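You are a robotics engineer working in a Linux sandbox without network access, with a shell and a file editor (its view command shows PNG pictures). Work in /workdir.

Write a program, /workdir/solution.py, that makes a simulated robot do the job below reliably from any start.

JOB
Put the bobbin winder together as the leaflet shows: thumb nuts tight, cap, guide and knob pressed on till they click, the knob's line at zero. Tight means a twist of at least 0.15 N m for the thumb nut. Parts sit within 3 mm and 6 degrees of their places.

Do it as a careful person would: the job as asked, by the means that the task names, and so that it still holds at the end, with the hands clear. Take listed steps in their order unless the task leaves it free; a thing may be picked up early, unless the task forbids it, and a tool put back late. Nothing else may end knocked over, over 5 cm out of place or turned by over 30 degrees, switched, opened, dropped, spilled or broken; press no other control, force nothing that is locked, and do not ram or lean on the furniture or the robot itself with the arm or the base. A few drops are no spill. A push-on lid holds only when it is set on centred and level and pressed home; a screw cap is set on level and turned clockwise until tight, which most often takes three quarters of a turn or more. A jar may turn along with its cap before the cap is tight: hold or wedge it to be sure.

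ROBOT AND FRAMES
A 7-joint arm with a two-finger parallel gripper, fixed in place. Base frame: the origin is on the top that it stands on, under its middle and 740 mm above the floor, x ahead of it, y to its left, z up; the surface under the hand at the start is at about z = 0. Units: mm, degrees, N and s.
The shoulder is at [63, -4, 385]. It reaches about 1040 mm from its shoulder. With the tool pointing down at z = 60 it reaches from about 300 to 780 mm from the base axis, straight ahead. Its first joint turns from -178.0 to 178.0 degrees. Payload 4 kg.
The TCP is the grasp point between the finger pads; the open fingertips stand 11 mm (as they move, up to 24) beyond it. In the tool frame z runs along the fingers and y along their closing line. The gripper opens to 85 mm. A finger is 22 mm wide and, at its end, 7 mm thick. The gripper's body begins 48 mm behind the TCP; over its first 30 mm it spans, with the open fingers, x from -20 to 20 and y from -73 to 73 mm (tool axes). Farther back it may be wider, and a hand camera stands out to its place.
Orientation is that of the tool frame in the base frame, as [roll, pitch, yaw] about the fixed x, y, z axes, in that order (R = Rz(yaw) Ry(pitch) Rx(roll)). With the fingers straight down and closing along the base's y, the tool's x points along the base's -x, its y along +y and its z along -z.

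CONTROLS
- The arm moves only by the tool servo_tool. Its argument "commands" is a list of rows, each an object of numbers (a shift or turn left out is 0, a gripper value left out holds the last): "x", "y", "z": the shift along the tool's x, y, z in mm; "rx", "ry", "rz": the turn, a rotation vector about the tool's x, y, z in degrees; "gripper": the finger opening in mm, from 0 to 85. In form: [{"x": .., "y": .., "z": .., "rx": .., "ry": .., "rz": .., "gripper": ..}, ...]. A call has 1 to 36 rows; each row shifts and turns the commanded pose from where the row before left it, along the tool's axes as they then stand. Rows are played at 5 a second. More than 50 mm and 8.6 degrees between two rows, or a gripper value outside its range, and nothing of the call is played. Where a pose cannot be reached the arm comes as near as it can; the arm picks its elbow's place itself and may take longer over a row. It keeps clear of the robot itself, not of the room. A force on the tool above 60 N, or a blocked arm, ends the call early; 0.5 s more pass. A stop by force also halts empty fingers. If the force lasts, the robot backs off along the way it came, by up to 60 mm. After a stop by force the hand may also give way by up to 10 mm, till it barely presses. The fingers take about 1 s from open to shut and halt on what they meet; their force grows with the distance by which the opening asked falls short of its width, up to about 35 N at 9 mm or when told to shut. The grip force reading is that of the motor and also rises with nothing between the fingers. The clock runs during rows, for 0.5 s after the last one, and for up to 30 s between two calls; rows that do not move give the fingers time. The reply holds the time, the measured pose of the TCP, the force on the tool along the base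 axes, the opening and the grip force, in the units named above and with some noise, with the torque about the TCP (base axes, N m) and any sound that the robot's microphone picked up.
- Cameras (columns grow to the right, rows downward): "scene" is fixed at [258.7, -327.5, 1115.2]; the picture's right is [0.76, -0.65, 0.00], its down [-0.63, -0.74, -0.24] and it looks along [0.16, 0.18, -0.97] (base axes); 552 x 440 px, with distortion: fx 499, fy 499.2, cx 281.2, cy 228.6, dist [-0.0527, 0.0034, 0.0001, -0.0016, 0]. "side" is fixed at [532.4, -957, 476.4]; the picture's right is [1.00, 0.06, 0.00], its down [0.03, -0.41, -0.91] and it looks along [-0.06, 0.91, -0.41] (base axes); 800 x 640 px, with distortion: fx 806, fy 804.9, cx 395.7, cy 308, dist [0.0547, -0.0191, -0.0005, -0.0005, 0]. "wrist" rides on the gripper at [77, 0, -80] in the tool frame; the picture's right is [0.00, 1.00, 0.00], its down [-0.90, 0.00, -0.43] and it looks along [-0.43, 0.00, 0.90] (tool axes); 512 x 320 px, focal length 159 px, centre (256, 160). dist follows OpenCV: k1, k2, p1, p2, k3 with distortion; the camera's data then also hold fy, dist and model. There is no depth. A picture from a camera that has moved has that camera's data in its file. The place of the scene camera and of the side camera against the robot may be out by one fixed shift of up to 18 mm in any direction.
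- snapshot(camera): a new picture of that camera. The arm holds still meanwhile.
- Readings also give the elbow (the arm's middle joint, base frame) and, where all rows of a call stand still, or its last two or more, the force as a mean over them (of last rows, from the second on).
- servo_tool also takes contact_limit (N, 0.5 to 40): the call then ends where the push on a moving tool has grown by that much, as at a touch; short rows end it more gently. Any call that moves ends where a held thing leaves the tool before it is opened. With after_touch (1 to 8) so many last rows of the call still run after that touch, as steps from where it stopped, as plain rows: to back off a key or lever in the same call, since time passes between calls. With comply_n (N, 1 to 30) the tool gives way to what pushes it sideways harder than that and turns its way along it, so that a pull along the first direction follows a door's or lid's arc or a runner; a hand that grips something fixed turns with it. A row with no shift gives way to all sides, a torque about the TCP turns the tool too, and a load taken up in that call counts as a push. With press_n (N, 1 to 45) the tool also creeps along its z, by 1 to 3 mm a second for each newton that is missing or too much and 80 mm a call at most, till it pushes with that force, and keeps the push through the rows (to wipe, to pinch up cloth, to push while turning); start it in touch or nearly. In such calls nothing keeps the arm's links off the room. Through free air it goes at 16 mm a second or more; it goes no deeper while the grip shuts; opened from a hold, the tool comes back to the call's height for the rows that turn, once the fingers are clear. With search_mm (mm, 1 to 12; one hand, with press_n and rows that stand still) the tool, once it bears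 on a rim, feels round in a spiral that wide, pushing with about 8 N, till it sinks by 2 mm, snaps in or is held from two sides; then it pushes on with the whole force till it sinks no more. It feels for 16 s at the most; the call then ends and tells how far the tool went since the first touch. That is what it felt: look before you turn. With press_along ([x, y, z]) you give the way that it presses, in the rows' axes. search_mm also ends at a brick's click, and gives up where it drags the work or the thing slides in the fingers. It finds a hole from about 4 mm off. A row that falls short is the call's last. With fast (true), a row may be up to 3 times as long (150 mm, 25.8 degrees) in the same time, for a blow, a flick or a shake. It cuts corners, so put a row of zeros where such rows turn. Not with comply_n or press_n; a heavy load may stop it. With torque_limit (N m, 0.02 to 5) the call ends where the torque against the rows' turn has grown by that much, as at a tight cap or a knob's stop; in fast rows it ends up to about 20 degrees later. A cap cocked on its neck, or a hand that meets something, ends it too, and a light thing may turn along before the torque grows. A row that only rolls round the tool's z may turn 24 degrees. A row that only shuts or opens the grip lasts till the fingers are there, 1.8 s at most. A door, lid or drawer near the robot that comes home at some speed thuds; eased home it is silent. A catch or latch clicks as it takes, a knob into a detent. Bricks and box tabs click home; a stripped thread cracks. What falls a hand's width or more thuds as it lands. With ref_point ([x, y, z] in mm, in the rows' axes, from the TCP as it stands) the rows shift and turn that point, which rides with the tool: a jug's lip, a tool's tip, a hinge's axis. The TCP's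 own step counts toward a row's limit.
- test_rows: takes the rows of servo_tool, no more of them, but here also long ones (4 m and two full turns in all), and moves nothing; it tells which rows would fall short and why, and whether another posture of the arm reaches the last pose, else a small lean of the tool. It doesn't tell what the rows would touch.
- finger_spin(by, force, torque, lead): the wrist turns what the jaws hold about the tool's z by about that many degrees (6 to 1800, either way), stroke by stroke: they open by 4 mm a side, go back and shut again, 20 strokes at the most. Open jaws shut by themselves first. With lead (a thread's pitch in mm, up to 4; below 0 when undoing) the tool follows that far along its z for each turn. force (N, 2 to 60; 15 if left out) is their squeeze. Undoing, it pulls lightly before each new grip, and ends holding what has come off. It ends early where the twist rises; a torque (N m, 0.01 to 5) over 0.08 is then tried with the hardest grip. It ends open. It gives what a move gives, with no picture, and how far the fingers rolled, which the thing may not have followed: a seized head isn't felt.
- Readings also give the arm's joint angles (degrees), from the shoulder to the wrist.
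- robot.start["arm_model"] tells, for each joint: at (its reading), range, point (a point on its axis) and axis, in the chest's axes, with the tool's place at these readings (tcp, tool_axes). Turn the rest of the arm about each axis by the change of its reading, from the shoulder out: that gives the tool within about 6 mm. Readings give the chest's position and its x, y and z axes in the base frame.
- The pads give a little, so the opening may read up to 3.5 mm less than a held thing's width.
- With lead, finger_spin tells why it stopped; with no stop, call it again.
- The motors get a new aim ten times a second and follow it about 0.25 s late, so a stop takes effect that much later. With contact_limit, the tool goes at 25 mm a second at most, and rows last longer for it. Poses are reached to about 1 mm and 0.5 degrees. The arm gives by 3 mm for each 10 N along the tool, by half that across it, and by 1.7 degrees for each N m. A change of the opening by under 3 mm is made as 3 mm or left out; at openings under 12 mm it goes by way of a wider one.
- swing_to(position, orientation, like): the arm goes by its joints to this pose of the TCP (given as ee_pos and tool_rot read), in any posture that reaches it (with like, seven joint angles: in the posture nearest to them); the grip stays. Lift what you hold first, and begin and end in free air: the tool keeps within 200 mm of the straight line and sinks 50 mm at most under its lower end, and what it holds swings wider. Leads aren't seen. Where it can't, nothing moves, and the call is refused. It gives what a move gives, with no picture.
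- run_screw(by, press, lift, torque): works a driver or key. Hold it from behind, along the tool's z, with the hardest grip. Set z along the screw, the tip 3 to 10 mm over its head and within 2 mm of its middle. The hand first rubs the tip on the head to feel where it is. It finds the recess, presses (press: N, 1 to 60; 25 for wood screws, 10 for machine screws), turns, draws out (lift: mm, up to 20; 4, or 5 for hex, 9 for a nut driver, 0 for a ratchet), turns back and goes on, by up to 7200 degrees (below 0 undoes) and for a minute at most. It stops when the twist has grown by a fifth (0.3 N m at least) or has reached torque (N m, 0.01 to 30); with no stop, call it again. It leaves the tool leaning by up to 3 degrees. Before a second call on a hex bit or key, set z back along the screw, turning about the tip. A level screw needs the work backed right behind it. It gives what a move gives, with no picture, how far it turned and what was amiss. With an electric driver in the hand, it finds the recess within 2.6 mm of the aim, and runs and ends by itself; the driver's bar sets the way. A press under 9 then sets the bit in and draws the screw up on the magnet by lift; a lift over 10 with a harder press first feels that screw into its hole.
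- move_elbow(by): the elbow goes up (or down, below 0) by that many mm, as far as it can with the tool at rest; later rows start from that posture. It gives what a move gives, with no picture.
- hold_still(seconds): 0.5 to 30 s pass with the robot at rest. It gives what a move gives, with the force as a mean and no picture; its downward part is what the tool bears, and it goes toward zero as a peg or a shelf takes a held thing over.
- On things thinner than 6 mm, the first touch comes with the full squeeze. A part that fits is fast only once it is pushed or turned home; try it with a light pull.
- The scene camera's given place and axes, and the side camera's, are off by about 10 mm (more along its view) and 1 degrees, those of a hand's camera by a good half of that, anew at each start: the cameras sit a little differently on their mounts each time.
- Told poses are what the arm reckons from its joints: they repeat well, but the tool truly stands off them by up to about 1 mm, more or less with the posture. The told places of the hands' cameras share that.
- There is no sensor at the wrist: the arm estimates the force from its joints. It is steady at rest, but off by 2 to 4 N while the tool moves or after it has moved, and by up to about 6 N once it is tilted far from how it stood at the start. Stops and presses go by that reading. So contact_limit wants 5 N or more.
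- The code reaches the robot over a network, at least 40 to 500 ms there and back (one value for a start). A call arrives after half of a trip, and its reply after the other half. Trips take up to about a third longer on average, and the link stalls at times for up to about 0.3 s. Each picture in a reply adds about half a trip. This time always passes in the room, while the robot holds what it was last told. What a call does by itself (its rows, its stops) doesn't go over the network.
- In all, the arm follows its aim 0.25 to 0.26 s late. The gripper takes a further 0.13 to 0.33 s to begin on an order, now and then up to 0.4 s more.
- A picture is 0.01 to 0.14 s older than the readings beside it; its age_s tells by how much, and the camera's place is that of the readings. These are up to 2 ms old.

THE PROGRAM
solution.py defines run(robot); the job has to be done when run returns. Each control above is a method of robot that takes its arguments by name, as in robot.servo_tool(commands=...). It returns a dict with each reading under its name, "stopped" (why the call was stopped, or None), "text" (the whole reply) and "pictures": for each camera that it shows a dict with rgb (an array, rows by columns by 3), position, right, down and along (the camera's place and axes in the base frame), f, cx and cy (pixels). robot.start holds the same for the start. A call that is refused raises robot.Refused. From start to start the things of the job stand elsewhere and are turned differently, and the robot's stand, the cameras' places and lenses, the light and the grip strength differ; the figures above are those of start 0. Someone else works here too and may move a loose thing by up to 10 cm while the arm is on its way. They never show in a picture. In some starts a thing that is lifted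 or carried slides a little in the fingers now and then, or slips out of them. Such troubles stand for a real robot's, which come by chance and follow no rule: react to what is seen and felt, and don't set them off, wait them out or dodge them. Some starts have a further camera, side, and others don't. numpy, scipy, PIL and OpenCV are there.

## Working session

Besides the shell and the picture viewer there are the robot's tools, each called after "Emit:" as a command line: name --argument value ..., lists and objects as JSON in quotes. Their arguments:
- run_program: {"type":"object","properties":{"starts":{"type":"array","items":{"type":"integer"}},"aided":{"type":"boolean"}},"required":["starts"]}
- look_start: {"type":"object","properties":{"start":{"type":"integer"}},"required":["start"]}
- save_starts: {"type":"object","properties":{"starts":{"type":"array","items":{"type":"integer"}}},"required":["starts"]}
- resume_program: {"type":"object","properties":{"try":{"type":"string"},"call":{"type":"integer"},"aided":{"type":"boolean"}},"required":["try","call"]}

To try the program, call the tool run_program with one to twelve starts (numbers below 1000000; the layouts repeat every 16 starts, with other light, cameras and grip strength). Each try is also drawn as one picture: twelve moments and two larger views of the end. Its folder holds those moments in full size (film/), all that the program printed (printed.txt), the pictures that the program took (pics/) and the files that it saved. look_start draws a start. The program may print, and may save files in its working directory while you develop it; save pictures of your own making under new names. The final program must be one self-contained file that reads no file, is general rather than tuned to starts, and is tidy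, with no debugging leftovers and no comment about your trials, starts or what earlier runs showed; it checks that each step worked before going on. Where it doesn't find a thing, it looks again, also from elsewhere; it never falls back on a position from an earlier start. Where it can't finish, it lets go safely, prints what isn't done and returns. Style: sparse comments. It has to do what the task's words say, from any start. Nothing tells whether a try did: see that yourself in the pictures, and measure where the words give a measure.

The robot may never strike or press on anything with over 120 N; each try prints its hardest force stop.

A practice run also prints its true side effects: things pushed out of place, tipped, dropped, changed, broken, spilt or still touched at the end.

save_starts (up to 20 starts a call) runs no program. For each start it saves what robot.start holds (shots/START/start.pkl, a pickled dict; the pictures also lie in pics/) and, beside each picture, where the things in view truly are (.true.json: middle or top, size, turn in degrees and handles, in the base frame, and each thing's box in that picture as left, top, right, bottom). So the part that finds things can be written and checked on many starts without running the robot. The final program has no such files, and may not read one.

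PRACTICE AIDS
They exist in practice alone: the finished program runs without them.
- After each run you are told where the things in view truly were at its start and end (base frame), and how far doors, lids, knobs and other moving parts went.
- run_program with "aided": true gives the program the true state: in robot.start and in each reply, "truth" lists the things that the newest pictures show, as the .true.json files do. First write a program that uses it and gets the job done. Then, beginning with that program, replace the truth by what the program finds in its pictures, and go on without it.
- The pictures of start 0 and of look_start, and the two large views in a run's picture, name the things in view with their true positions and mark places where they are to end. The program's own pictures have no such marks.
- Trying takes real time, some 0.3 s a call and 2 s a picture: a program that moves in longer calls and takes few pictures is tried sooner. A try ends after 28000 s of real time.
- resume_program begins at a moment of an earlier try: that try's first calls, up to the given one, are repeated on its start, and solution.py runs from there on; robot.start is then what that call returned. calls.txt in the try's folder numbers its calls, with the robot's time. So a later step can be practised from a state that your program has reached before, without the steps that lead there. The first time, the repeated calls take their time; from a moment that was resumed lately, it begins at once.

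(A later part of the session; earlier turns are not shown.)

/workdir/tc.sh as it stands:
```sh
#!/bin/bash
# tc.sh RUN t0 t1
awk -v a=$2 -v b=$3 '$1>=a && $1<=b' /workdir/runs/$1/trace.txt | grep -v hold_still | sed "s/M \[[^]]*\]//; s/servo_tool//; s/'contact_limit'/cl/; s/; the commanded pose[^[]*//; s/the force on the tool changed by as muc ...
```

```bash
cd /workdir; ./tc.sh 042_start151 1520 1715 200 | head -150; tail -60 runs/042_start151/log.txt | cut -c1-220
```

```text
1520.2 swing_to 0 {} [432.4, 398.1, 194.0] F [2.0, -1.8, 0.6]  gap 64.8 0.1  [46, 43, 0, 85, -1, 50, -24]
1525.2 swing_to 0 {} [454.8, 431.8, 146.3] F [1.5, 0.0, 0.5]  gap 64.8 0.1  [62, 57, 1, 72, 31, 61, 61]
1530.3  1 {} [454.9, 431.6, 146.4] F [1.5, 0.0, 0.5]  gap 38.9 0.0  
1531.7 swing_to 0 {} [454.9, 432.0, 216.1] F [0.6, -1.8, 0.3]  gap 38.9 0.0  [61, 51, -1, 70, 30, 68, 65]
1535.2 swing_to 0 {} [780.7, 305.5, 178.9] F [0.9, -1.9, -0.9]  gap 38.9 0.1  [22, 58, 1, 62, -10, 30, 16]
1536.3 swing_to 0 {} [780.8, 304.9, 109.5] F [1.6, -1.6, 0.5]  gap 38.9 0.1  [21, 64, -1, 63, -10, 24, 17]
1541.6  16 {cl: 8} [810.8, 323.1, 47.9] F [0.8, 0.1, 0.3]  gap 38.9 0.1  
1544.2  3 {cl: 8} [813.1, 323.9, 45.0] F [2.0, -0.9, 0.4]  gap 38.9 0.0  
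1545.6  1 {} [813.1, 323.8, 45.0] F [2.1, -0.9, 0.6]  gap 23.3 41.8  
1546.6  2 {cl: 15} [814.6, 324.6, 50.2] F [1.1, -0.5, 0.8]  gap 23.3 41.9  
1548.4  6 {} [780.4, 304.7, 115.4] F [1.2, -2.4, -0.2]  gap 23.3 41.9  
1553.6 swing_to 0 {} [641.0, 372.8, 118.1] F [2.9, -0.6, 1.2]  gap 23.3 42.0  [26, 65, -1, 53, -16, 58, 75]
1557.3 swing_to 0 {} [487.7, 408.4, 185.9] F [2.2, -0.7, 1.9]  gap 23.3 41.7  [31, 66, -3, 44, -20, 90, 133]
1560.1  4 {cl: 8} [487.9, 407.2, 170.3] F [1.7, -0.6, 1.1]  gap 23.3 42.1  
1562.9  4 {cl: 8} [488.0, 407.4, 164.1] F [1.5, -0.8, 1.6]  gap 23.3 42.0  
1564.7  6 {cl: 6} [487.5, 407.0, 154.8] F [1.5, -0.5, 2.5]  gap 23.3 42.0  
1567.5  11 {cl: 10} [487.1, 407.1, 110.7] F [2.0, -1.2, 0.1]  gap 23.3 42.0  
1568.9  4 {cl: 6} [487.4, 407.2, 108.2] F [1.5, -2.7, 1.7]  gap 23.3 41.5  
1571.5  1 {} [487.5, 407.0, 106.9] F [1.3, -0.9, 1.0]  gap 35.3 0.0  
1573.1  5 {} [522.5, 395.6, 172.8] F [1.4, 0.8, -0.4]  gap 35.3 0.1  
1577.2  1 {} [522.7, 395.6, 173.1] F [1.3, 0.8, -0.4]  gap 67.9 0.1  
1580.7 swing_to 0 {} [606.5, 225.9, 147.8] F [1.5, -0.6, -0.8]  gap 67.9 0.0  [22, 53, 0, 72, 0, 55, 83]
1585.8  16 {cl: 8} [607.6, 225.5, 75.9] F [1.7, -2.0, 1.5]  gap 67.9 0.0  
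1588.4  3 {cl: 8} [608.3, 225.7, 72.1] F [0.7, -1.5, 2.7]  gap 67.9 0.0  
1590.3  1 {} [608.2, 225.7, 72.4] F [0.9, -1.7, 2.9]  gap 43.9 41.1  
1591.3  2 {cl: 15} [607.5, 225.1, 75.9] F [2.0, -0.3, -0.2]  gap 43.9 41.5  
1593.1  6 {} [607.0, 224.9, 153.0] F [1.7, -0.8, -1.1]  gap 43.9 40.7  
1601.2 swing_to 0 {} [480.3, 410.2, 214.4] F [0.5, -2.8, 1.2]  gap 43.9 41.7  [44, 48, 0, 70, 0, 63, -32]
1604.0  4 {cl: 8} [479.5, 410.6, 197.8] F [2.8, -1.1, 1.4]  gap 43.9 41.0  
1606.6  3 {cl: 8} [479.5, 410.6, 192.7] F [1.8, -0.4, 2.1]  gap 43.9 41.5  
1608.6  7 {cl: 6} [480.1, 410.5, 183.0] F [3.8, 0.2, -0.3]  gap 43.9 40.8  
1611.5  11 {cl: 10} [479.9, 410.3, 139.0] F [3.0, -0.7, -2.1]  gap 43.9 40.7  
1612.9  4 {cl: 6} [479.9, 409.8, 135.6] F [1.3, -0.9, -0.5]  gap 43.9 41.2  
1615.5  1 {} [480.0, 409.9, 135.7] F [1.4, -0.9, 0.5]  gap 54.5 0.0  
1617.1  5 {} [479.6, 410.3, 210.8] F [1.7, -1.9, 1.4]  gap 54.5 0.0  
1621.1  1 {} [479.8, 410.5, 210.6] F [1.5, -1.3, 1.5]  gap 37.2 0.0  
1623.5 swing_to 0 {} [827.5, 122.7, 210.2] F [1.5, -0.2, -0.1]  gap 37.2 0.1  [10, 55, 0, 62, 7, 33, -13]
1628.6  16 {cl: 8} [861.8, 126.6, 149.1] F [2.2, -1.5, 0.4]  gap 37.2 0.0  
1631.2  3 {cl: 8} [863.1, 127.8, 144.9] F [0.6, -2.6, -0.4]  gap 37.2 0.1  
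1632.8  1 {} [863.1, 127.7, 145.0] F [0.6, -2.6, 0.0]  gap 12.0 41.8  
1635.2  9 {cl: 15} [864.6, 127.6, 178.0] F [0.9, -0.2, -2.5]  gap 12.0 42.2  
1637.0  6 {} [826.5, 133.1, 243.1] F [0.9, -0.6, -2.0]  gap 12.0 41.5  
1645.7 swing_to 0 {} [486.2, 332.2, 240.8] F [11.0, -5.8, 5.4]  gap 13.9 41.6  [25, 32, 0, 105, -48, 34, 101]
1648.4  6 {cl: 8} [484.1, 335.8, 239.9] F [0.7, -2.5, 0.7]  gap 12.0 41.6 row 3: FORCE; the commanded pos [] 
1652.5  11 {cl: 8} [475.7, 336.8, 211.0] F [1.5, -2.3, 0.1]  gap 12.0 41.3  
1654.4  6 {cl: 6} [476.4, 337.6, 201.8] F [2.3, -2.1, -0.1]  gap 12.0 42.3  
1655.8  4 {cl: 10} [475.9, 337.4, 188.9] F [1.9, -1.9, 0.2]  gap 12.0 41.9  
1657.4  5 {cl: 6} [476.3, 337.5, 185.6] F [1.0, -0.9, 2.3]  gap 12.0 41.7  
1660.0  1 {} [476.3, 337.5, 185.6] F [0.9, -0.9, 2.2]  gap 22.8 0.1  
1661.6  5 {} [474.4, 298.7, 250.4] F [-0.7, -1.9, 0.2]  gap 22.8 0.1  
1665.4  1 {} [474.4, 299.0, 250.0] F [-0.7, -2.1, -0.2]  gap 36.7 0.1  
1671.4 swing_to 0 {} [253.5, 169.1, 104.5] F [2.3, 0.1, 0.9]  gap 36.7 0.1  [42, 42, 0, 123, 1, 35, 2]
1676.6  16 {cl: 8} [237.4, 149.4, 37.3] F [2.3, -0.7, -1.2]  gap 36.7 0.1  
1679.2  3 {cl: 8} [237.0, 148.2, 33.1] F [2.1, -0.5, 1.1]  gap 36.7 0.1  
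1680.6  1 {} [237.0, 148.4, 33.2] F [1.6, -1.3, 0.8]  gap 22.1 42.0  
1681.6  2 {cl: 15} [236.9, 148.2, 39.3] F [2.3, -1.4, 0.1]  gap 22.1 41.7  
1683.4  6 {} [255.0, 165.7, 109.4] F [1.9, -1.5, -0.7]  gap 22.1 41.6  
1687.5 swing_to 0 {} [317.5, 219.7, 259.7] F [1.5, -0.3, -0.6]  gap 22.1 42.1  [40, 29, -1, 101, 1, 70, 2]
1690.2 swing_to 0 {} [475.9, 351.7, 262.4] F [0.7, -1.3, 1.0]  gap 22.1 42.1  [47, 50, -1, 58, 13, 87, 37]
1693.0  4 {cl: 8} [478.6, 350.4, 245.4] F [2.6, -1.1, 1.6]  gap 22.1 41.5  
1695.7  3 {cl: 8} [478.0, 351.2, 240.1] F [1.0, -0.9, 0.8]  gap 22.1 42.2  
1697.7  7 {cl: 6} [477.9, 351.1, 231.2] F [1.4, -0.2, 1.1]  gap 22.1 41.6  
1698.9  3 {cl: 10} [477.9, 351.3, 221.8] F [1.6, -0.4, 1.9]  gap 22.1 41.8  
1700.3  4 {cl: 6} [478.3, 350.7, 217.3] F [2.3, -1.6, 2.0]  gap 22.1 42.2  
1702.9  1 {} [478.3, 350.8, 217.7] F [2.4, -1.6, 2.1]  gap 33.1 0.0  
1704.5  5 {} [479.1, 376.8, 288.7] F [2.3, -1.3, 0.3]  gap 33.1 0.1  
1706.7  1 {} [479.3, 376.6, 288.7] F [2.4, -1.3, 0.6]  gap 33.1 0.1  
1709.8  7 {cl: 10} [479.8, 376.5, 349.6] F [4.2, 0.1, -0.5]  gap 33.1 0.1  
   review {'nut': 0.56, 'holder': 0.76} [820.  327.9  20.5]
   near 0.81 [1.  0.3 0.5] 0.2 
   measure 0.89 [-0.1 -0.2 -0.1 -0.1] | 0.91 [-0.1 -0.2 -0.1 -0.4]  
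   measure 0.89 [-0.2 -0.3 -0.1 -0. ] | 0.88 [-0.2 -0.3 -0.1 -0.1]  
   track 20 0 0.9 [-0.3 -0.8  0.4] 0.01
   measure 0.83 [-0.2 -0.3 -0.2 -0. ] | 0.83 [-0.1 -0.4 -0.1 -0.1]  
   track 20 0 0.9 [0.1 0.1 0.3] 0.01
   enter 0.0  -6.4 off [ 0.4 -0.3] F [1.5, -0.5, 2.5]
   measure 0.86 [-0.2 -0.4 -0.1 -0.1] | 0.87 [-0.2 -0.4 -0.1 -0.2]  
   down 63.0 want 62.8 [ 0.1 -0.4  0. ] 0.86
   track 20 0 0.85 [0.1 0.4 0.5] -0.02
   on pin 0.98 [ 0.5 -0.2 -0.6] | 0.97 [ 0.5 -0.3 -0.2] 0.0 True 
   tick [ 0.5 -0.2 -0.6] 0.0
   tick [ 0.5 -0.2 -0.6] 0.0
cone t 1575.6 nothing [607. 226.  45.] lean 0.0 tilt 0.0 cost 0.0 
   review {'cone': 0.8} [607.5 225.3  44.6]
   near 0.67 [ 0.1 -0.2 -0.4] -0.4 
   measure 0.72 [ 0.  -0.2  0.   0.2] | 0.73 [ 0.  -0.2 -0.1  0.2]  
   measure 0.69 [ 0.  -0.2 -0.   0. ] | 0.69 [ 0.  -0.2 -0.1  0. ]  
   track 20 0 0.89 [0.2 0.4 0.1] 0.0
   measure 0.69 [ 0.  -0.1 -0.   0.1] | 0.7 [ 0.  -0.1 -0.1  0.1]  
   track 20 0 0.86 [0.1 0.  0.3] 0.0
   enter 0.0  -6.2 off [ 0.1 -0.2] F [3.8, 0.2, -0.3]
   measure 0.7 [ 0.  -0.1 -0.   0.1] | 0.7 [ 0.  -0.1 -0.1  0.1]  
   down 62.5 want 63.4 [ 0.7 -0.2 -0.5] 0.7
   track 20 0 0.87 [-0.2 -0.1  0.2] -0.04
   on pin 0.74 [0.3 0.2 0.2] | 0.76 [0.5 0.1 0.9] 0.0 True 
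   tick [0.3 0.2 0.2] 0.0
   tick [0.3 0.2 0.2] 0.0
mast t 1619.7 rack [873. 125.  88.] lean 0.0 tilt 30.0 cost 0.4 
   track 6 0 0.69 [-0.2  2.  -0.4] -0.03
   review {'mast': 0.4} [871.7 127.   88.5]
   near 0.81 [ 0.8 -0.7  0. ] 13.5 
   measure 0.9 [-0.2 -0.1 -0.2  0. ] | 0.9 [-0.2 -0.1 -0.2  0. ]  
   measure 0.53 [ 0.8 -0.2  0.6  0. ] | 0.53 [ 0.9 -0.1  0.7  0.3]  
   track 20 0 0.76 [-0.3  0.1 -0.1] 0.06
   measure 0.82 [-1.1 -0.1 -0.8 -0.6] | 0.79 [-1.5 -0.2 -1.1 -0.3]  
   track 20 0 0.82 [0.6 0.4 0.2] 0.03
   enter 0.0  -6.8 off [0.5 0.8] F [2.3, -2.1, -0.1]
   measure 0.75 [-1.1 -0.4 -0.8 -0.6] | 0.78 [-2.2  0.1 -1.6  0.1]  
   down 54.1 want 54.3 [0.7 0.3 0.1] 0.75
   track 20 0 0.81 [-0.1 -0.5 -0.3] 0.05
   on pin 0.83 [-0.7  0.5 -0.6] | 0.78 [-2.2  1.1 10.6] 1.0 True 
   tick [-0.7  0.5 -0.6] 3.7
   tick [-0.7  0.5 -0.6] 3.7
bar t 1664.1 nothing [231. 147.  13.] lean 0.0 tilt -20.0 cost 0.6 
   review {'base': 0.34, 'bar': 0.72} [232.6 144.4  13.2]
   near 0.68 [ 0.2  0.1 -0.1] -0.2 
   measure 0.62 [-0.   0.1 -0.  -0.2] | 0.63 [-0.   0.1 -0.1 -0.2]  
   measure 0.59 [-0.2 -0.4 -0.2 -0. ] | 0.58 [-0.1 -0.5 -0.3 -0.2]  
   track 20 0 0.91 [ 1.1 -0.5 -0.2] -0.12
   measure 0.62 [-0.1 -0.2 -0.1  0.1] | 0.63 [-0.1 -0.2 -0.2  0.1]  
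   track 20 0 0.92 [ 0.4  0.  -0.3] 0.13
   enter 0.0  -5.8 off [ 0.  -0.2] F [1.4, -0.2, 1.1]
   measure 0.63 [-0.1 -0.3 -0.1  0.1] | 0.62 [-0.  -0.3 -0.2 -0.1]  
   down 184.8 want 185.9 [ 0.1 -0.2 -1.2] 0.63
   track 20 0 0.94 [-0.1  0.  -0.1] -0.04
   on pin 0.75 [-0.4 -0.3 -2.1] | 0.75 [ 0.1 -0.3 -2.1] 1.0 True 
   tick [-0.4 -0.3 -2.1] 0.5
   tick [-0.4 -0.3 -2.1] 0.5
```

```bash
cd /workdir; cat src/g_bench.py src/h_scout.py
```

```text
# ---------------------------------------------------------------- what is where

class Part:
    """A loose thing, with a score and a pose for each kind that it could be.

    It stands on 'nothing' but a flat top, on the 'rack', or on its 'pin'.
    """

    def __init__(self, options, on='nothing'):
        self.options, self.on = options, on
        self.kind = max(options, key=lambda kind: options[kind][0])
        self.misses, self.stirred = 0, False

    @property
    def score(self):
        return self.options[self.kind][0]

    @property
    def pose(self):
        return self.options[self.kind][1]

    @property
    def centre(self):
        return apply(self.pose, self.kind.centre)

    @property
    def solid(self):
        return self.kind.shape, self.pose

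    @property
    def flat(self):
        return self.on == 'nothing' and np.ptp(apply(self.pose, self.kind.body)[:, 2]) < 5

    def put(self, pose, on):
        pose = self.kind.flipped(pose) if self.kind.flips and pose[2, 2] < -0.7 else pose
        self.options, self.on = {self.kind: (0.8, pose)}, on


class Bench:
    """The bench and the things on it, as last seen.

    fast: the part for the next step has been felt to seat, to click or to come tight.
    """

    def __init__(self):
        self.outline = self.housing = self.leaflet = self.rack = None
        self.parts, self.mounted, self.steps = [], [], list(STEPS)
        self.surveyed = self.fast = False

    def widen(self, views):
        known = [] if self.outline is None else [self.outline]
        self.outline = hull(np.vstack(known + [wood_seen(view) for view in views]))

    def find_fixtures(self, views):
        self.housing = find_housing(views, self.outline)
        if self.housing is not None:
            self.leaflet = find_leaflet(views, self.outline, self.housing)
            self.rack = None
            self.rack = find_rack(views, self.outline, self.fixtures())
        if any(pose is None for pose in (self.housing, self.leaflet, self.rack)):
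            return False
        self.parts = self.rack_parts()
        return True

    def rack_parts(self):
        """The parts of a full rack."""
        places = [(name, [x, 0, 24]) for name in PEGS for x in PEGS[name]] + [('mast', [0, 0, RACK_TOP + 1])]
        return [Part({KINDS[name]: (0.8, self.rack @ frame(at))}, 'rack') for name, at in places]

    def refit_fixtures(self, views):
        self.leaflet = refit_leaflet(views, self.leaflet)
        near = sorted(views, key=lambda view: norm(view.eye - apply(self.rack, [115, 0, 0])))[:4]
        others = [(HOUSING, self.housing), (LEAFLET, self.leaflet)]
        rack = best_shift(near, FULL_RACK, self.rack, level_grid(14, 2), others, half=1.2)[0]
        self.move_rack(refine(near, FULL_RACK, rack, (3, 3, 0, 0, 0, 2), others, (3, 2, 1.5, 1), step=2.5)[0])

    def move_rack(self, pose):
        for part in self.parts:
            if part.on == 'rack':
                part.put(pose @ inv(self.rack) @ part.pose, 'rack')
        self.rack = pose

    def track_rack(self, views):
        others = [(shape, pose) for shape, pose in self.things() if shape is not RACK]
        pose = track(views, RACK, self.rack, others, 0.35)
        if pose is not None:
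            self.move_rack(shifted(pose, -pose[2, 3] * UP))

    def track_housing(self, views, held=()):
        others = [(shape, pose) for shape, pose in self.things() if shape is not HOUSING]
        pose = track(views, HOUSING, shifted(self.housing, -self.housing[2, 3] * UP), others + list(held), 0.55)
        if pose is None:
            raise Trouble('the housing is not where it was')
        self.housing = pose

    def fixtures(self):
        things = [(STAND, np.eye(4)), (HOUSING, self.housing), (LEAFLET, self.leaflet), (RACK, self.rack)]
        return ([(shape, pose) for shape, pose in things if pose is not None]
                + [(kind.shape, self.housing @ pose) for kind, pose in self.mounted])

    def things(self, without=None):
        return self.fixtures() + [part.solid for part in self.parts if part is not without and part.on != 'hand']

    def free_spots(self, foot, near, without):
        """Clear places on the bench within easy reach, best first."""
        spots = level_grid(640, 30) + foot
        spots = spots[(norm(spots - foot, axis=1) > 300) & (inside(self.outline, spots) > 90)]
        taken = np.vstack([apply(pose, shape.skin()[::5])[:, :2] for shape, pose in self.things(without)])
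        clear = cKDTree(taken).query(spots[:, :2])[0]
        merit = np.minimum(clear, 130) - 0.05 * norm(spots - near, axis=1)
        merit -= 0.15 * abs(norm(spots - foot, axis=1) - 470)
        chosen = []
        for index in np.argsort(-merit):
            if clear[index] > 45 and all(norm(spots[index] - spot) > 70 for spot in chosen):
                chosen.append(spots[index])
        return chosen

    def open_side(self, part, foot):
        """The level shift that gives a part the most room and keeps it on the top that bears it."""
        body, ground = apply(part.pose, part.kind.shape.corners), self.outline
        taken = np.vstack([apply(pose, shape.skin()) for shape, pose in self.things(part)])
        tree = cKDTree(taken[taken[:, 2] > body[:, 2].min() + 3, :2])
        if body[:, 2].min() > RACK_TOP / 2:
            shape, pose = (HOUSING, self.housing) if body[:, 2].min() > DECK - 10 else (RACK, self.rack)
            ground = hull(apply(pose, shape.corners)[:, :2])

        def merit(shift):
            room = min(tree.query((body + shift)[:, :2])[0].min(), inside(self.outline, body + shift).min(), 60)
            over = max(10 - inside(ground, part.centre + shift), 0)
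            return room - 0.15 * abs(norm(part.centre + shift - foot) - 470) - 10 * over

        shifts = np.vstack([circle(length, 0) for length in (15, 25, 40)])
        return max(shifts, key=lambda shift: sum(merit(share * shift) for share in (0.3, 0.6, 1)))

    def scan(self, views):
        """Brings the loose parts up to date with these views."""
        for part in [part for part in self.parts if part.on == 'nothing']:
            core = apply(part.pose, part.kind.core)
            seen = [view for view in views if view.shows(core, self.things(part), 6, 0).all()]
            view = min(seen, key=lambda view: norm(view.eye - part.centre), default=None)
            if view and view.grain(part.centre) < 2.5 and view.share(view.wood, core) > 0.6:
                print('   gone', part.kind.name, part.centre.round())  #DBG
                self.parts.remove(part)
        wanted = [step.kind for step in self.steps]
        placed = [part.kind for part in self.parts if part.on != 'nothing']
        kinds = [kind for kind in KINDS.values() if wanted.count(kind) > placed.count(kind)]
        for view in views:
            sure = [part for part in self.parts
                    if part.on != 'nothing' or part.score > 0.55 or part.kind.name == 'cone']
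            known = self.fixtures() + [part.solid for part in sure]
            for colour, pixel, area in blobs(view, known, self.outline):
                options = identify(view, views, kinds, colour, pixel, area, known)
                if options:
                    self.admit(Part(options))

    def admit(self, part):
        """Adds a part, or pools it with those already known at its place."""

        def is_same(other):
            colours, widths = {other.kind.colour, part.kind.colour}, (other.kind.width, part.kind.width)
            alike = len(colours) == 1 or colours <= set(PLAIN)
            if alike and other.on == 'nothing' and overlap(other.solid, part.solid):
                return True
            return norm(other.centre - part.centre) < (0.4 * sum(widths) + 4 if alike else 0.5 * max(widths) + 2)

        rivals = list(filter(is_same, self.parts))
        options = {}
        for kind, (score, pose) in itertools.chain(*(one.options.items() for one in [*rivals, part])):
            if score > options.get(kind, (0,))[0]:
                options[kind] = score, pose
        best = Part(options)
        if best.score > 0.3 and all(other.on == 'nothing' for other in rivals):
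            kept = rivals[0] if rivals else part
            if not rivals: print('   new', best.kind.name, round(best.score, 2), best.centre.round(), lean_of(best.pose).round())  #DBG
            kept.options, kept.kind = options, best.kind
            kept.stirred |= self.surveyed and not rivals
            self.parts = [other for other in self.parts if other not in rivals] + [kept]

    def review(self, part, views):
        """Judges a part anew from closer views. If it is not seen, it is first doubted and then forgotten."""
        if part.on == 'rack':
            self.track_rack(views)
        others, reach = self.things(part), 6 if part.on == 'nothing' else 3
        options = {kind: refit(views, kind, pose, others, reach, (2, 2, 0.5, 0, 0, 8))
                   for kind, (_, pose) in part.options.items()}
        print('   review', {k.name: round(float(v[0]), 2) for k, v in options.items()}, apply(options[part.kind][1], part.kind.centre).round(1))  #DBG
        # The mast mirrors what is round it; only the fingers can tell that it has left the rack.
        if part.on == 'rack' and part.kind.name == 'mast' and part.misses < 2:
            options[part.kind] = 0.8, options[part.kind][1]
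        if max(score for score, _ in options.values()) >= 0.3:
            part.options, part.stirred = options, False
        elif part.stirred:
            self.parts.remove(part)
        else:
            part.stirred = True

    def settle(self, part, views, least=0.3):
        """Finds out how a part rests that has been dropped or moved."""
        kind, others = part.kind, self.things(part)
        floor = apply(part.pose, kind.shape.corners)[:, 2].min()
        spot = np.r_[part.centre[:2], min((0.0, RACK_TOP, DECK, BLOCK), key=lambda level: abs(level - floor))]
        score, pose = seek(views, kind, spot, 16, others)
        if score < 0.55:
            leaning = seek_leaning(views, kind, spot, 22, others)
            score, pose = leaning if leaning[0] > max(score + 0.12, 0.4) else (score, pose)
        print('   settled', round(score, 2), pose is not None and (apply(pose, kind.centre).round(), lean_of(pose).round()), pose is not None and truth_of(JOB[0], kind, pose), len(views))  #DBG
        part.options[kind], part.stirred = (score, part.pose if pose is None else pose), False
        if score < least:
            del part.options[kind]
            if max([score for score, _ in part.options.values()] + [0]) < 0.4:
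                self.parts.remove(part)
            else:
                part.kind = Part(part.options).kind

    def missing(self):
        return {step.kind for step, part in zip(self.steps, self.share_out()) if part is None}

    def on_pin(self, part, views):
        """The score and the pose of the next step's part, if it stands anywhere on its pin."""
        step, others = self.steps[0], self.things(part)
        kind, seat = step.kind, self.housing @ step.seat
        start, slack = seat @ frame(yaw=heading((inv(seat) @ part.pose)[:, 0])), (0.5, 0.5, 1.5, 0, 0, 4)
        heights = np.array_split(np.arange(0, step.entry - step.height + 2, 0.5)[:, None] * UP, 2)
        home = judge(views, kind, start, others, slack)
        leans = level_grid(45, 9) if kind.height < 0.4 * kind.width else level_grid(15, 7)
        cocked = [start @ frame(rotation=turn(lean)) for lean in leans]
        high = max((best_of([best_shift(views, kind.shape, pose, shifts, others) for pose in cocked], 2, views, kind,
                            others, (0.7, 0.7, 1.5, 4, 4, 4)) for shifts in heights), key=lambda fit: fit[0])
        print('   on pin', round(home[0], 2), (inv(seat) @ home[1])[:3, 3].round(1), '|', round(high[0], 2), (inv(seat) @ high[1])[:3, 3].round(1), lean_of(high[1]).round(), self.fast, truth_of(JOB[0], kind, home[1]))  #DBG
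        score, pose = high if high[0] > home[0] + 0.15 else home
        # A fit that reaches below the seat is that of the part's twin underneath.
        twin = self.mounted and self.mounted[-1][0] is kind and apply(inv(seat) @ pose, kind.body)[:, 2].min() < -2.5
        return 0.0 if twin and not self.fast else score, pose

    def is_home(self, pose):
        """Whether the next step is done if its part sits so."""
        step = self.steps[0]
        off, period = inv(self.housing @ step.seat) @ pose, step.kind.period or 1
        askew = abs((heading(off[:, 0]) + period / 2) % period - period / 2)
        print('   tick', off[:3, 3].round(1), round(askew, 1))  #DBG
        return (self.fast or step.fit == 'loose') and off[2, 3] < (4 if self.fast else 2.6) and askew < 4

    def inspect(self, part, views, glance=False):
        """Finds how a part sits on its pin. A glance counts only if it bears out what was felt."""
        score, pose = self.on_pin(part, views)
        part.stirred = glance and (part.kind.lined or not (self.fast and score > 0.45 and self.is_home(pose)))
        if score > (0.2 if self.fast else 0.4):
            part.put(pose, 'pin')
        elif not part.stirred:
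            self.parts.remove(part)

    def share_out(self):
        """The part for each of the steps still to do, or None where there is none."""
        wanted = [step.kind for step in self.steps]
        scores = np.array([[part.options.get(kind, (0,))[0] for part in self.parts] + [0] for kind in wanted])
        merits = np.where(scores > np.maximum(0.6 * scores.max(0), 0.29), scores - 0.2, 0) ** 2
        shares = [None] * len(wanted)
        for row, column in zip(*linear_sum_assignment(merits, maximize=True)):
            if merits[row, column]:
                shares[row] = self.parts[column]
                shares[row].kind = wanted[row]
        return shares

    def candidates(self):
        """The parts that suit the next step; one that is on its pin rules the others out."""
        parts = [part for part in self.share_out() if part and part.kind is self.steps[0].kind]
        return [part for part in parts if part.on == 'pin'] or sorted(parts, key=lambda part: part.misses)

    def tick_off(self):
        """Counts the next step as done if its part was last seen home on its pin."""
        part = next((part for part in self.parts if part.on == 'pin'), None)
        if part is None or part.stirred or not self.is_home(part.pose):
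            return False
        seat = self.steps.pop(0).seat
        self.parts.remove(part)
        self.mounted.append((part.kind, seat @ frame(yaw=heading((inv(self.housing @ seat) @ part.pose)[:, 0]))))
        self.fast = False
        return True
# ---------------------------------------------------------------- looking round

class Scout:
    """Moves the camera about to fill in the bench."""

    def __init__(self, hand, bench):
        self.hand, self.bench = hand, bench
        self.home = hand.footprint()
        self.rounds, self.dead_ends, self.mirages = 0, [], collections.deque(maxlen=6)

    def space(self, without=None, floor=0.0):
        bench = self.bench
        things = bench.things(without)
        # A part that is lost may have fallen on to its pin.
        if bench.surveyed and not bench.candidates():
            things.append((bench.steps[0].kind.shape, bench.housing @ bench.steps[0].seat))
        return Space(self.hand.arm, things, hull(np.vstack([bench.outline, self.home])), floor)

    def visit(self, pose, joints, space):
        """A view from this pose, or None if there is no free way to it."""
        points = self.hand.arm.forward(joints[None])[1][0]
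        if min(space.room(pose, self.hand.gap), space.arm_room(pose, points)) < 12:
            return None
        try:
            self.hand.travel(pose, joints, space, berths=(28, 14))
        except NoWay:
            return None
        return self.hand.look()

    def stations(self, height, spacing):
        """Reachable poses that turn the camera to the ground; they differ from round to round."""
        poses, phase = [], 0.37 * self.rounds % 1
        self.rounds += 1
        for radius in np.arange(130 + phase * spacing, 850, spacing):
            for bearing in np.arange(phase, 2 * np.pi * radius / spacing) * np.degrees(spacing / radius):
                position = self.hand.arm.foot + turn([0, 0, bearing]) @ [radius, 0, height]
                poses += [frame(position, pointing_down(bearing + yaw, tilt))
                          for yaw, tilt in ((0, 28), (0, 45), (80, 22), (-80, 22), (0, -10))]
        joints, costs = self.hand.arm.postures(poses)
        return [(pose, q) for pose, q, cost in zip(poses, joints, costs) if cost < 3]

    def sweep(self, floor, margin, least):
        """Yields views from above the floor, till the bench and a margin round it have been seen."""
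        cells = level_grid(1500, 40) + self.hand.arm.foot
        unseen, stations = np.ones(len(cells), bool), self.stations(floor + 45, 0.3 * floor + 70)
        for _ in range(20):
            space, fixtures = self.space(floor=floor), self.bench.fixtures()
            wanted = np.nonzero(unseen & (inside(self.bench.outline, cells) > -margin))[0]

            def covered(view, screens):
                near = wanted[norm((cells[wanted] - view.eye)[:, :2], axis=1) < 1.2 * view.eye[2]]
                return near[view.shows(cells[near], screens, 12)]

            def worth(station, screens):
                count = len(covered(self.hand.view.moved(station[0]), screens))
                return count / (1 + abs(station[1] - self.hand.joints).max() / 200) * (count >= least)

            ranked = sorted((s for s in stations if space.room(s[0], self.hand.gap) > 12), key=lambda s: -worth(s, ()))
            scored = [(worth(station, fixtures), station) for station in ranked[:40]]
            views = (self.visit(*station, space) for score, station in sorted(scored, key=lambda s: -s[0]) if score)
            view = next(filter(None, views), None)
            if view is None:
                return
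            unseen[covered(view, fixtures)] = False
            yield view

    def views_of(self, point, distance, floor, count, tilts=(5, 22, 42), slant=0.0):
        """Views of a point from well spread sides and tilts; slant favours those that look most from the side."""
        poses, fixtures = [], self.bench.fixtures()
        for yaw, tilt in itertools.product(range(0, 360, 20), tilts):
            pose = frame(rotation=pointing_down(yaw, tilt))
            pose = shifted(pose, point - apply(self.hand.view.moved(pose).pose, [0, -0.1 * distance, distance]))
            if self.hand.view.moved(pose).shows(point[None], fixtures, shrink=4)[0]:
                poses.append(pose)
        postures = self.hand.arm.postures(poses) if poses else ([], [])
        options = [(pose, q) for pose, q, cost in zip(poses, *postures) if cost < 4]
        space, views = self.space(floor=floor), []

        def novelty(option):
            turns = [norm(turn_of(inv(view.tool) @ option[0])) for view in views]
            return min(turns + [62]) - 0.12 * abs(option[1] - self.hand.joints).max() - slant * option[0][2, 0]

        while options and len(views) < count:
            options.sort(key=novelty)
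            views += filter(None, [self.visit(*options.pop(), space)])
        if not views and max(tilts) < 45:
            return self.views_of(point, distance + 70, floor, count, (45, 60, 75), slant)
        return views or [self.hand.look()]

    def close_views(self, part, count):
        """Views that tell how high a part is and which way up."""
        return self.views_of(part.centre, 150 + part.kind.shape.radius, 15, count, (-28, -12, 5, 22, 38), 45)

    def survey(self):
        """Finds the fixtures from on high, then the camera's place on the hand, then the loose parts."""
        hand, bench = self.hand, self.bench
        views = [hand.view]
        bench.widen(views)
        hand.glide(shifted(hand.tool, max(0, 350 - hand.tool[2, 3]) * UP))
        for _ in range(3):
            for view in self.sweep(300, 120, 25):
                views.append(view)
                bench.widen([view])
            if bench.find_fixtures(views):
                break
        else:
            raise Trouble('the housing, the leaflet or the rack was not found')
        for distance in (210, 260, 310):
            close = self.views_of(apply(bench.housing, DECK * UP), distance, 120, 7)
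            found = calibrate(close, bench.housing, hand.mount)
            if found:
                break
        else:
            raise Trouble('the housing could not be measured')
        hand.mount, bench.housing = found
        for view in views:
            view.pose = view.told @ hand.mount
        bench.outline = None
        bench.widen(views + close)
        bench.refit_fixtures(views + close)
        low = list(self.sweep(110, -10, 4))
        bench.refit_fixtures(low + close)
        bench.scan(low + close)

    def search(self, near=None):
        """Looks for the parts that are missing, first where one was lost."""
        bench = self.bench
        looks = [self.search_bench, self.search_housing, self.search_rack]
        if near is not None:
            tops = (self.search_housing, HOUSING, bench.housing), (self.search_rack, RACK, bench.rack)
            first = [look for look, shape, pose in tops if inside(hull(apply(pose, shape.corners)[:, :2]), near) > -80]
            looks.sort(key=lambda look: look not in first)
            looks.insert(0, lambda: bench.scan(self.views_of(near, 265, 105, 2)))
        for look in looks:
            if bench.missing():
                look()

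    def search_bench(self):
        for view in itertools.chain(self.sweep(110, 0, 4), self.sweep(180, 0, 4)):
            self.bench.scan([view])
            if not self.bench.missing():
                return

    def comb(self, views, spots):
        """Seeks the missing parts on a fixture's top, where they do not stand out by their colour."""
        bench = self.bench
        for kind in bench.missing():
            fits = sorted((seek(views, kind, spot, 25, bench.things()) for spot in spots), key=lambda fit: -fit[0])
            hints = (Part({kind: fit}) for fit in fits if fit[0] > 0.28)
            fresh = (part for part in hints if all(norm(part.centre - place) > 10 for place in self.mirages))
            for part in itertools.islice(fresh, 2):
                print('   hint', kind.name, round(part.score, 2), part.centre.round())  #DBG
                self.mirages.append(part.centre)
                bench.parts.append(part)
                bench.settle(part, self.close_views(part, 3), 0.45)
                if part in bench.parts:
                    self.mirages.clear()
                    break

    def search_housing(self):
        bench, step = self.bench, self.bench.steps[0]
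        views = self.views_of(apply(bench.housing, DECK * UP), 230, 130, 4)
        bench.track_housing(views)
        bench.scan(views)
        if step.kind in bench.missing():
            part = Part({step.kind: (0, bench.housing @ step.seat)}, 'pin')
            part.options[step.kind] = bench.on_pin(part, self.close_views(part, 2))
            bench.parts += [part] * bool(part.score > 0.45)
        spots = [(x, y, DECK) for x in np.linspace(-108, 108, 7) for y in (-52, -17, 17, 52)] + [(100, 22, BLOCK)]
        self.comb(views, apply(bench.housing, spots))

    def search_rack(self):
        bench = self.bench
        views = self.views_of(apply(bench.rack, [115, 0, RACK_TOP]), 250, 105, 3)
        bench.scan(views)
        for part in bench.rack_parts():
            if part.kind in bench.missing() and all(norm(part.centre - other.centre) > 15 for other in bench.parts):
                part.stirred, part.misses = True, 2
                bench.parts.append(part)
                bench.review(part, views)
        self.comb(views, apply(bench.rack, [(x, y, RACK_TOP) for x in np.linspace(20, 236, 7) for y in (-15, 15)]))
```

```bash
cd /workdir; cat src/i_grasps.py; cat show.py
```

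```text
# ---------------------------------------------------------------- planning grasps

BACK_OFF, HOVER = 75.0, 25.0


def backed(tool, distance):
    return tool @ frame([0, 0, -distance])


def tip_corners(rotation, gap):
    """The corners of a fingertip about the TCP, the lower one first."""
    corners = np.array([[-11, 0, fingertip(gap)], [11, 0, fingertip(gap)]]) @ rotation.T
    return corners[np.argsort(corners[:, 2].round(6), kind='stable')]


def level_grasp(width, height, tilt):
    """The tool's pose, camera toward +x, with its fingertips down to the origin of a thing that rises so high."""
    rotation = pointing_down(0, tilt)
    slant, rise = np.radians(max(abs(tilt), 0.01)), 0.75 * min(height, 16) if height > 3 else 0.5
    ahead = min(rise / np.tan(slant), 22 / np.cos(slant) - rise * np.tan(slant))
    offset = (ahead - rise * np.tan(slant)) / 2 * (1 if tilt >= 0 else -1)
    return frame([-offset, 0, 0] - tip_corners(rotation, width)[0], rotation)


def raising_grasp(kind, tilt):
    """The tool's pose about an upright part such that it can also lie on the side away from the fingers."""
    rotation = pointing_down(0, tilt)
    low, high = tip_corners(rotation, kind.width)
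    reach = min(kind.width / 2 - 1.5, 8) * np.sign(tilt)
    return frame([reach - high[0], 0, max(kind.tips, 1.5) - low[2]], rotation)


class Move:
    """A pose of the tool at a part, with the ways there and back and what it all costs."""

    def __init__(self, tool, pose, width, cost=0.0, play=15):
        self.tool, self.hold, self.width, self.cost = tool, inv(tool) @ pose, width, cost
        self.opening = min(width + play, 85)
        self.there = self.back = self.joints = self.stance = None
        self.checked = False

    @property
    def pose(self):
        return self.tool @ self.hold

    def carried(self, motion):
        """The same move at a part that has undergone this motion."""
        move = copy.copy(self)
        move.tool = motion @ self.tool
        move.there, move.back = (([motion @ pose for pose in way[0]], *way[1:]) for way in (self.there, self.back))
        return move


class Planner:
    """Finds ways to take a part and to set it down. With fine, it tries more and accepts less room."""

    def __init__(self, scout, part, fine=False):
        self.scout, self.arm, self.part, self.kind, self.fine = scout, scout.hand.arm, part, part.kind, fine
        self.with_part, self.without_part = scout.space(), scout.space(part)

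    def carrying_picks(self, tilts, leans=(0,), shifts=(0,)):
        """Grasps with the closing line about level; leans tip that line and shifts go across it."""
        kind, pose = self.kind, self.part.pose
        corners = apply(pose, kind.body)
        floor, height = corners[:, 2].min(), np.ptp(corners[:, 2])
        foot = np.r_[apply(pose, kind.shape.middle)[:2], floor]
        standing = abs(pose[2, 2]) > 0.98
        tips = max(kind.tips, 0.4) if self.part.on == 'nothing' else kind.tips
        tips = tips if standing else max(1.5, height / 2 - 8)
        all_round = standing and not kind.square
        first = heading(pose[:, 0 if standing else 2])
        moves = []
        for side in first + np.arange(0, 360, (5 if self.fine else 15) if all_round else 90):
            place = frame(foot, yaw=side)
            width = kind.width if all_round else np.ptp(corners @ place[:3, 1])
            if not kind.square and abs(place[:3, 1] @ pose[:3, 2]) < 0.1:
                width = kind.width
            held = pose @ frame(yaw=(side - first) * np.sign(pose[2, 2])) if all_round and not kind.period else pose
            for tilt, lean, shift in itertools.product(tilts, (0,) if all_round else leans, shifts):
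                play = 25 if height > 60 else 9 if lean or self.fine or self.part.flat else 15
                deepest = max(tips - 1, 0.4) + ((width + play) / 2 + 7) * abs(np.sin(np.radians(lean)))
                if width > 70 or lean and deepest > height / 2 - 1:
                    continue
                grasp = (frame([shift, 0, deepest if lean else tips], turn([lean, 0, 0]))
                         @ level_grasp(width, height - tips, tilt))
                cost = 0.012 * abs(tilt) + 0.008 * max(-tilt, 0) + 0.1 * abs(lean) + abs(shift) / kind.shape.radius
                cost += (abs(width - kind.width) > 4) + self.part.flat * 0.15 * min(abs(tilt - 35), abs(tilt + 35) + 10)
                moves.append(Move(place @ grasp, held, width, cost, play))
        return self.with_ways(moves)

    def turning_picks(self):
        """Grasps after which a quarter turn about the closing line brings the part nearer to upright."""
        kind, picks = self.kind, []
        shifts = (0, -4, 4, -8, 8) if kind.name == 'bar' else (0,)
        for pick in self.carrying_picks((-40, -35, 45, 50, 55), shifts=shifts):
            pick.stance = turn(-90 * np.sign(pick.tool[2, 0]) * pick.tool[:3, 1]) @ pick.pose[:3, :3]
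            before, after = (abs(r[2, 2]) if kind.flips else r[2, 2] for r in (pick.pose, pick.stance))
            if after > before + 0.5 and apply(kind.resting(pick.stance), kind.centre)[2] < max(kind.width, kind.height):
                picks.append(pick)
        return picks

    def raising_picks(self):
        """Grasps of a long, lying part that also serve to stand it up."""
        kind, pose, moves = self.kind, self.part.pose, []
        if abs(pose[2, 2]) > 0.7 or kind.height < 1.5 * kind.width:
            return []
        for pose, tilt in itertools.product([pose, kind.flipped(pose)][:1 + kind.flips], (45, -45, 35, -35, 55, -55)):
            turned_pose = pose @ frame(yaw=heading(-pose[2, :2] * np.sign(tilt)))
            moves.append(Move(turned_pose @ raising_grasp(kind, tilt), pose if kind.period else turned_pose,
                              kind.width, 0.02 * abs(abs(tilt) - 45) + 0.3 * (tilt < 0), 9 if self.fine else 15))
        return self.with_ways(moves)

    def with_ways(self, picks):
        lift = 5 if self.part.on != 'rack' else 32 if self.kind.name == 'mast' else 10
        for pick in picks:
            lifted = shifted(pick.tool, lift * UP)
            pick.there = [backed(pick.tool, BACK_OFF), pick.tool], pick.opening, self.with_part
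            pick.back = [pick.tool, lifted, backed(lifted, BACK_OFF)], pick.width, self.without_part
        return self.reachable(picks)

    def places(self, hold, width, poses, rise):
        """Ways to lower the part, so held, from this far above any of the poses."""
        moves = []
        for pose in poses:
            tool = pose @ inv(hold)
            lowest = tool[2, 3] + tip_corners(tool[:3, :3], width)[0, 2]
            above = max(0, apply(pose, self.kind.shape.corners)[:, 2].min() + 0.4 - lowest) * UP
            move = Move(shifted(tool, above), shifted(pose, above), width, play=11)
            move.there = [shifted(tool, rise * UP), move.tool], width, self.without_part
            move.back = [move.tool, backed(move.tool, BACK_OFF)], move.opening, self.without_part
            moves.append(move)
        return self.reachable(moves)

    def reachable(self, moves):
        """The moves that the arm can make from end to end, cheapest first."""
        if not moves:
            return []
        joints, costs = self.arm.postures([move.tool for move in moves])
        for ends in ([move.back[0][-1] for move in moves], [move.there[0][0] for move in moves]):
            found, spare = self.arm.solve(np.array(ends), joints)
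            costs[(spare < 1) | (abs(found - joints).max(1) > 50)] = np.inf
        for move, start, cost in zip(moves, found, costs):
            gaps = [apart(move.tool, pose) for pose in self.scout.dead_ends]
            move.joints = start
            move.cost += cost + sum(3 * np.exp(-angle / 25) for distance, angle in gaps if distance < 50)
        return sorted((move for move in moves if np.isfinite(move.cost)), key=lambda move: move.cost)

    def cheapest(self, moves):
        """The cheapest move once tight clearance is charged for; None if none is free."""
        while moves:
            move = min(moves, key=lambda move: move.cost)
            if move.checked:
                return move if np.isfinite(move.cost) else None
            move.cost, move.checked = move.cost + self.tightness(move), True
        return None

    def tightness(self, move):
        room, least = np.inf, -3.5 if self.fine else 0.0
        for poses, gap, space in (move.there, move.back):
            room = min(room, space.room_along(poses, gap, least))
            if room < least:
                return np.inf
        start, space = move.there[0][0], self.without_part
        joint_points = self.arm.forward(move.joints[None])[1][0]
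        wide = min(space.arm_room(start, joint_points), space.room(start, move.there[1]) + 5)
        return np.inf if wide < 0 else max(0, 1 - room / 4) ** 2 + max(0, 1 - wide / 30)

    def fitting(self, step, hold, width):
        """The best way to fit the part, so held, or None."""
        seat = self.scout.bench.housing @ step.seat
        poses = [seat @ frame(yaw=yaw) for yaw in range(0, 360, self.kind.period or 15)]
        return self.cheapest(self.places(hold, width, poses, step.entry - step.height + HOVER))

    def direct_pick(self, step):
        """The best pick that also serves to fit the part, or None."""
        # Tilted far back, the camera no longer sees the line on the knob in the fingers.
        tilts = [tilt for tilt in self.tilts() if tilt >= -20 or self.fine or not self.kind.lined]
        picks = self.carrying_picks(tilts) if self.part.pose[2, 2] > 0.7 else self.raising_picks()
        groups = {}
        for pick in picks:
            groups.setdefault((pick.hold.round(1) + 0.0).tobytes(), []).append(pick)
        best, least = None, np.inf
        for moves in groups.values():
            pick = self.cheapest(moves) if moves[0].cost < least else None
            place = pick and pick.cost < least and self.fitting(step, pick.hold, pick.width)
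            if place and pick.cost + place.cost < least:
                best, least = pick, pick.cost + place.cost
        return best

    def tilts(self):
        return range(-42, 64, 5) if self.fine else range(-40, 61, 5 if self.part.flat else 10)

    def spinning_pick(self):
        """A grasp of a nut on its thread, as nearly along it as the arm can."""
        kind, head = self.kind, apply(self.part.pose, [0, 0, 9])
        for slant in range(0, 13, 2):
            tools = [backed(frame(head, pointing_down(yaw, tilt)), fingertip(kind.width) - 6)
                     for yaw in range(0, 360, 15) for tilt in {slant, -slant}]
            pick = self.cheapest(self.with_ways([Move(tool, self.part.pose, kind.width) for tool in tools]))
            if pick:
                return pick
        return None

    def drag(self):
        """A way to draw the part into the open with the shut fingers on its top, or None."""
        part, moves = self.part, []
        top = np.r_[part.centre[:2], 2 * part.centre[2] - apply(part.pose, self.kind.body)[:, 2].min()]
        way = self.scout.bench.open_side(part, self.arm.foot)
        for yaw, tilt, lean in itertools.product(range(0, 360, 20), (0, 20, -20, 40), (0, 20, -20)):
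            rotation = pointing_down(yaw, tilt) @ turn([lean, 0, 0])
            tip = rotation @ [11 * np.sign(-tilt), 7 * np.sign(lean), fingertip(0)]
            move = Move(frame(top - tip, rotation), part.pose, 0, 0.02 * (abs(tilt) + abs(lean)), 0)
            end = shifted(move.tool, way)
            move.there = [backed(move.tool, BACK_OFF), move.tool], 0, self.without_part
            move.back = [move.tool, end, backed(end, BACK_OFF)], 0, self.without_part
            moves.append(move)
        return self.cheapest(self.reachable(moves))

    def pick(self, step):
        """The best pick; if it has a stance, the part is first to be set down in that."""
        kind, pose = self.kind, self.part.pose
        if self.part.on == 'pin':
            return self.spinning_pick() if step.fit == 'screw' else self.cheapest(self.carrying_picks(self.tilts()))
        pick, slender = self.direct_pick(step), kind.height > 4 * kind.width
        if pick is None and pose[2, 2] < 0.7 and not slender:
            pick = self.staged(self.raising_picks(), np.eye(3)) or self.staged(self.turning_picks())
        # A short grasp reaches farther under the stand's plate.
        shifts = (0, -0.45 * min(kind.height, 16))[:1 + self.fine]
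        if slender and pose[2, 2] < 0.7:
            shifts = (0, -30, 30, -55, 55)
        return pick or self.staged(self.carrying_picks(self.tilts(), range(-24, 25, 8), shifts), pose[:3, :3])

    def staged(self, picks, stance=None):
        """The cheapest of the picks after which the part can be set down, or None."""
        for pick in itertools.islice(self.free_ones(picks), 8):
            pick.stance = pick.stance if stance is None else stance
            if any(next(moves, None) for moves in self.stagings(pick.hold, pick.width, pick.stance, 2)):
                return pick
        return None

    def free_ones(self, moves):
        while move := self.cheapest(moves):
            moves.remove(move)
            yield move

    def stagings(self, hold, width, stance, count):
        """For each of so many clear spots, the ways to set the part down there."""
        for spot in self.scout.bench.free_spots(self.arm.foot, self.part.centre, self.part)[:count]:
            poses = [self.kind.resting(turn([0, 0, yaw]) @ stance, spot) for yaw in range(0, 360, 20)]
            yield self.free_ones(self.places(hold, width, poses, 45))

    def staging(self, step, hold, width, stance):
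        """A way to set the part down where it can well be taken again, or None."""
        fallback, later = None, copy.copy(self)
        later.with_part = self.without_part
        for moves in self.stagings(hold, width, stance, 6):
            for move in itertools.islice(moves, None if self.kind.square or stance[2, 2] < 0.7 else 1):
                fallback = fallback or move
                spot = apply(move.pose, self.kind.centre) * [1, 1, 0]
                later.part = Part({self.kind: (1, self.kind.resting(move.pose[:3, :3], spot))})
                if later.direct_pick(step) or (stance[2, 2] < 0.7 and not later.raising_picks()
                                               and later.staged(later.turning_picks())):
                    return move
        return fallback
"""python show.py RUN t0 t1 [scale] [cols] [crop]: montage of wrist pictures of a run between two times"""
import sys,pickle,glob,numpy as np,cv2
run=glob.glob(f'/workdir/runs/{sys.argv[1]}')[0]; LOG,state=pickle.load(open(run+'/views.pkl','rb'))
t0,t1=float(sys.argv[2]),float(sys.argv[3]); sc=float(sys.argv[4]) if len(sys.argv)>4 else 1; cols=int(sys.argv[5]) if len(sys.argv)>5 else 3
crop=int(sys.argv[6]) if len(sys.argv)>6 else 0
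ims=[]
for e in LOG:
    if t0<=e['time']<=t1:
        im=np.asarray(e['picture']['rgb'])[...,2::-1].copy()
        if crop: im=im[max(0,195-crop):195+crop,256-crop:256+crop]
        im=cv2.resize(im,None,fx=sc,fy=sc,interpolation=cv2.INTER_CUBIC)
        cv2.putText(im,f"{e['time']:.0f} g{e['gap']:.0f}",(3,14),0,.5,(0,255,255),1); ims.append(im)
while len(ims)%cols: ims.append(ims[0]*0)
cv2.imwrite('/workdir/v/show.png',np.vstack([np.hstack(ims[i:i+cols]) for i in range(0,len(ims),cols)])); print(len(ims))
```

```bash
cd /workdir; python show.py 042_start151 1620 1665 1 3
```

```text
9
```

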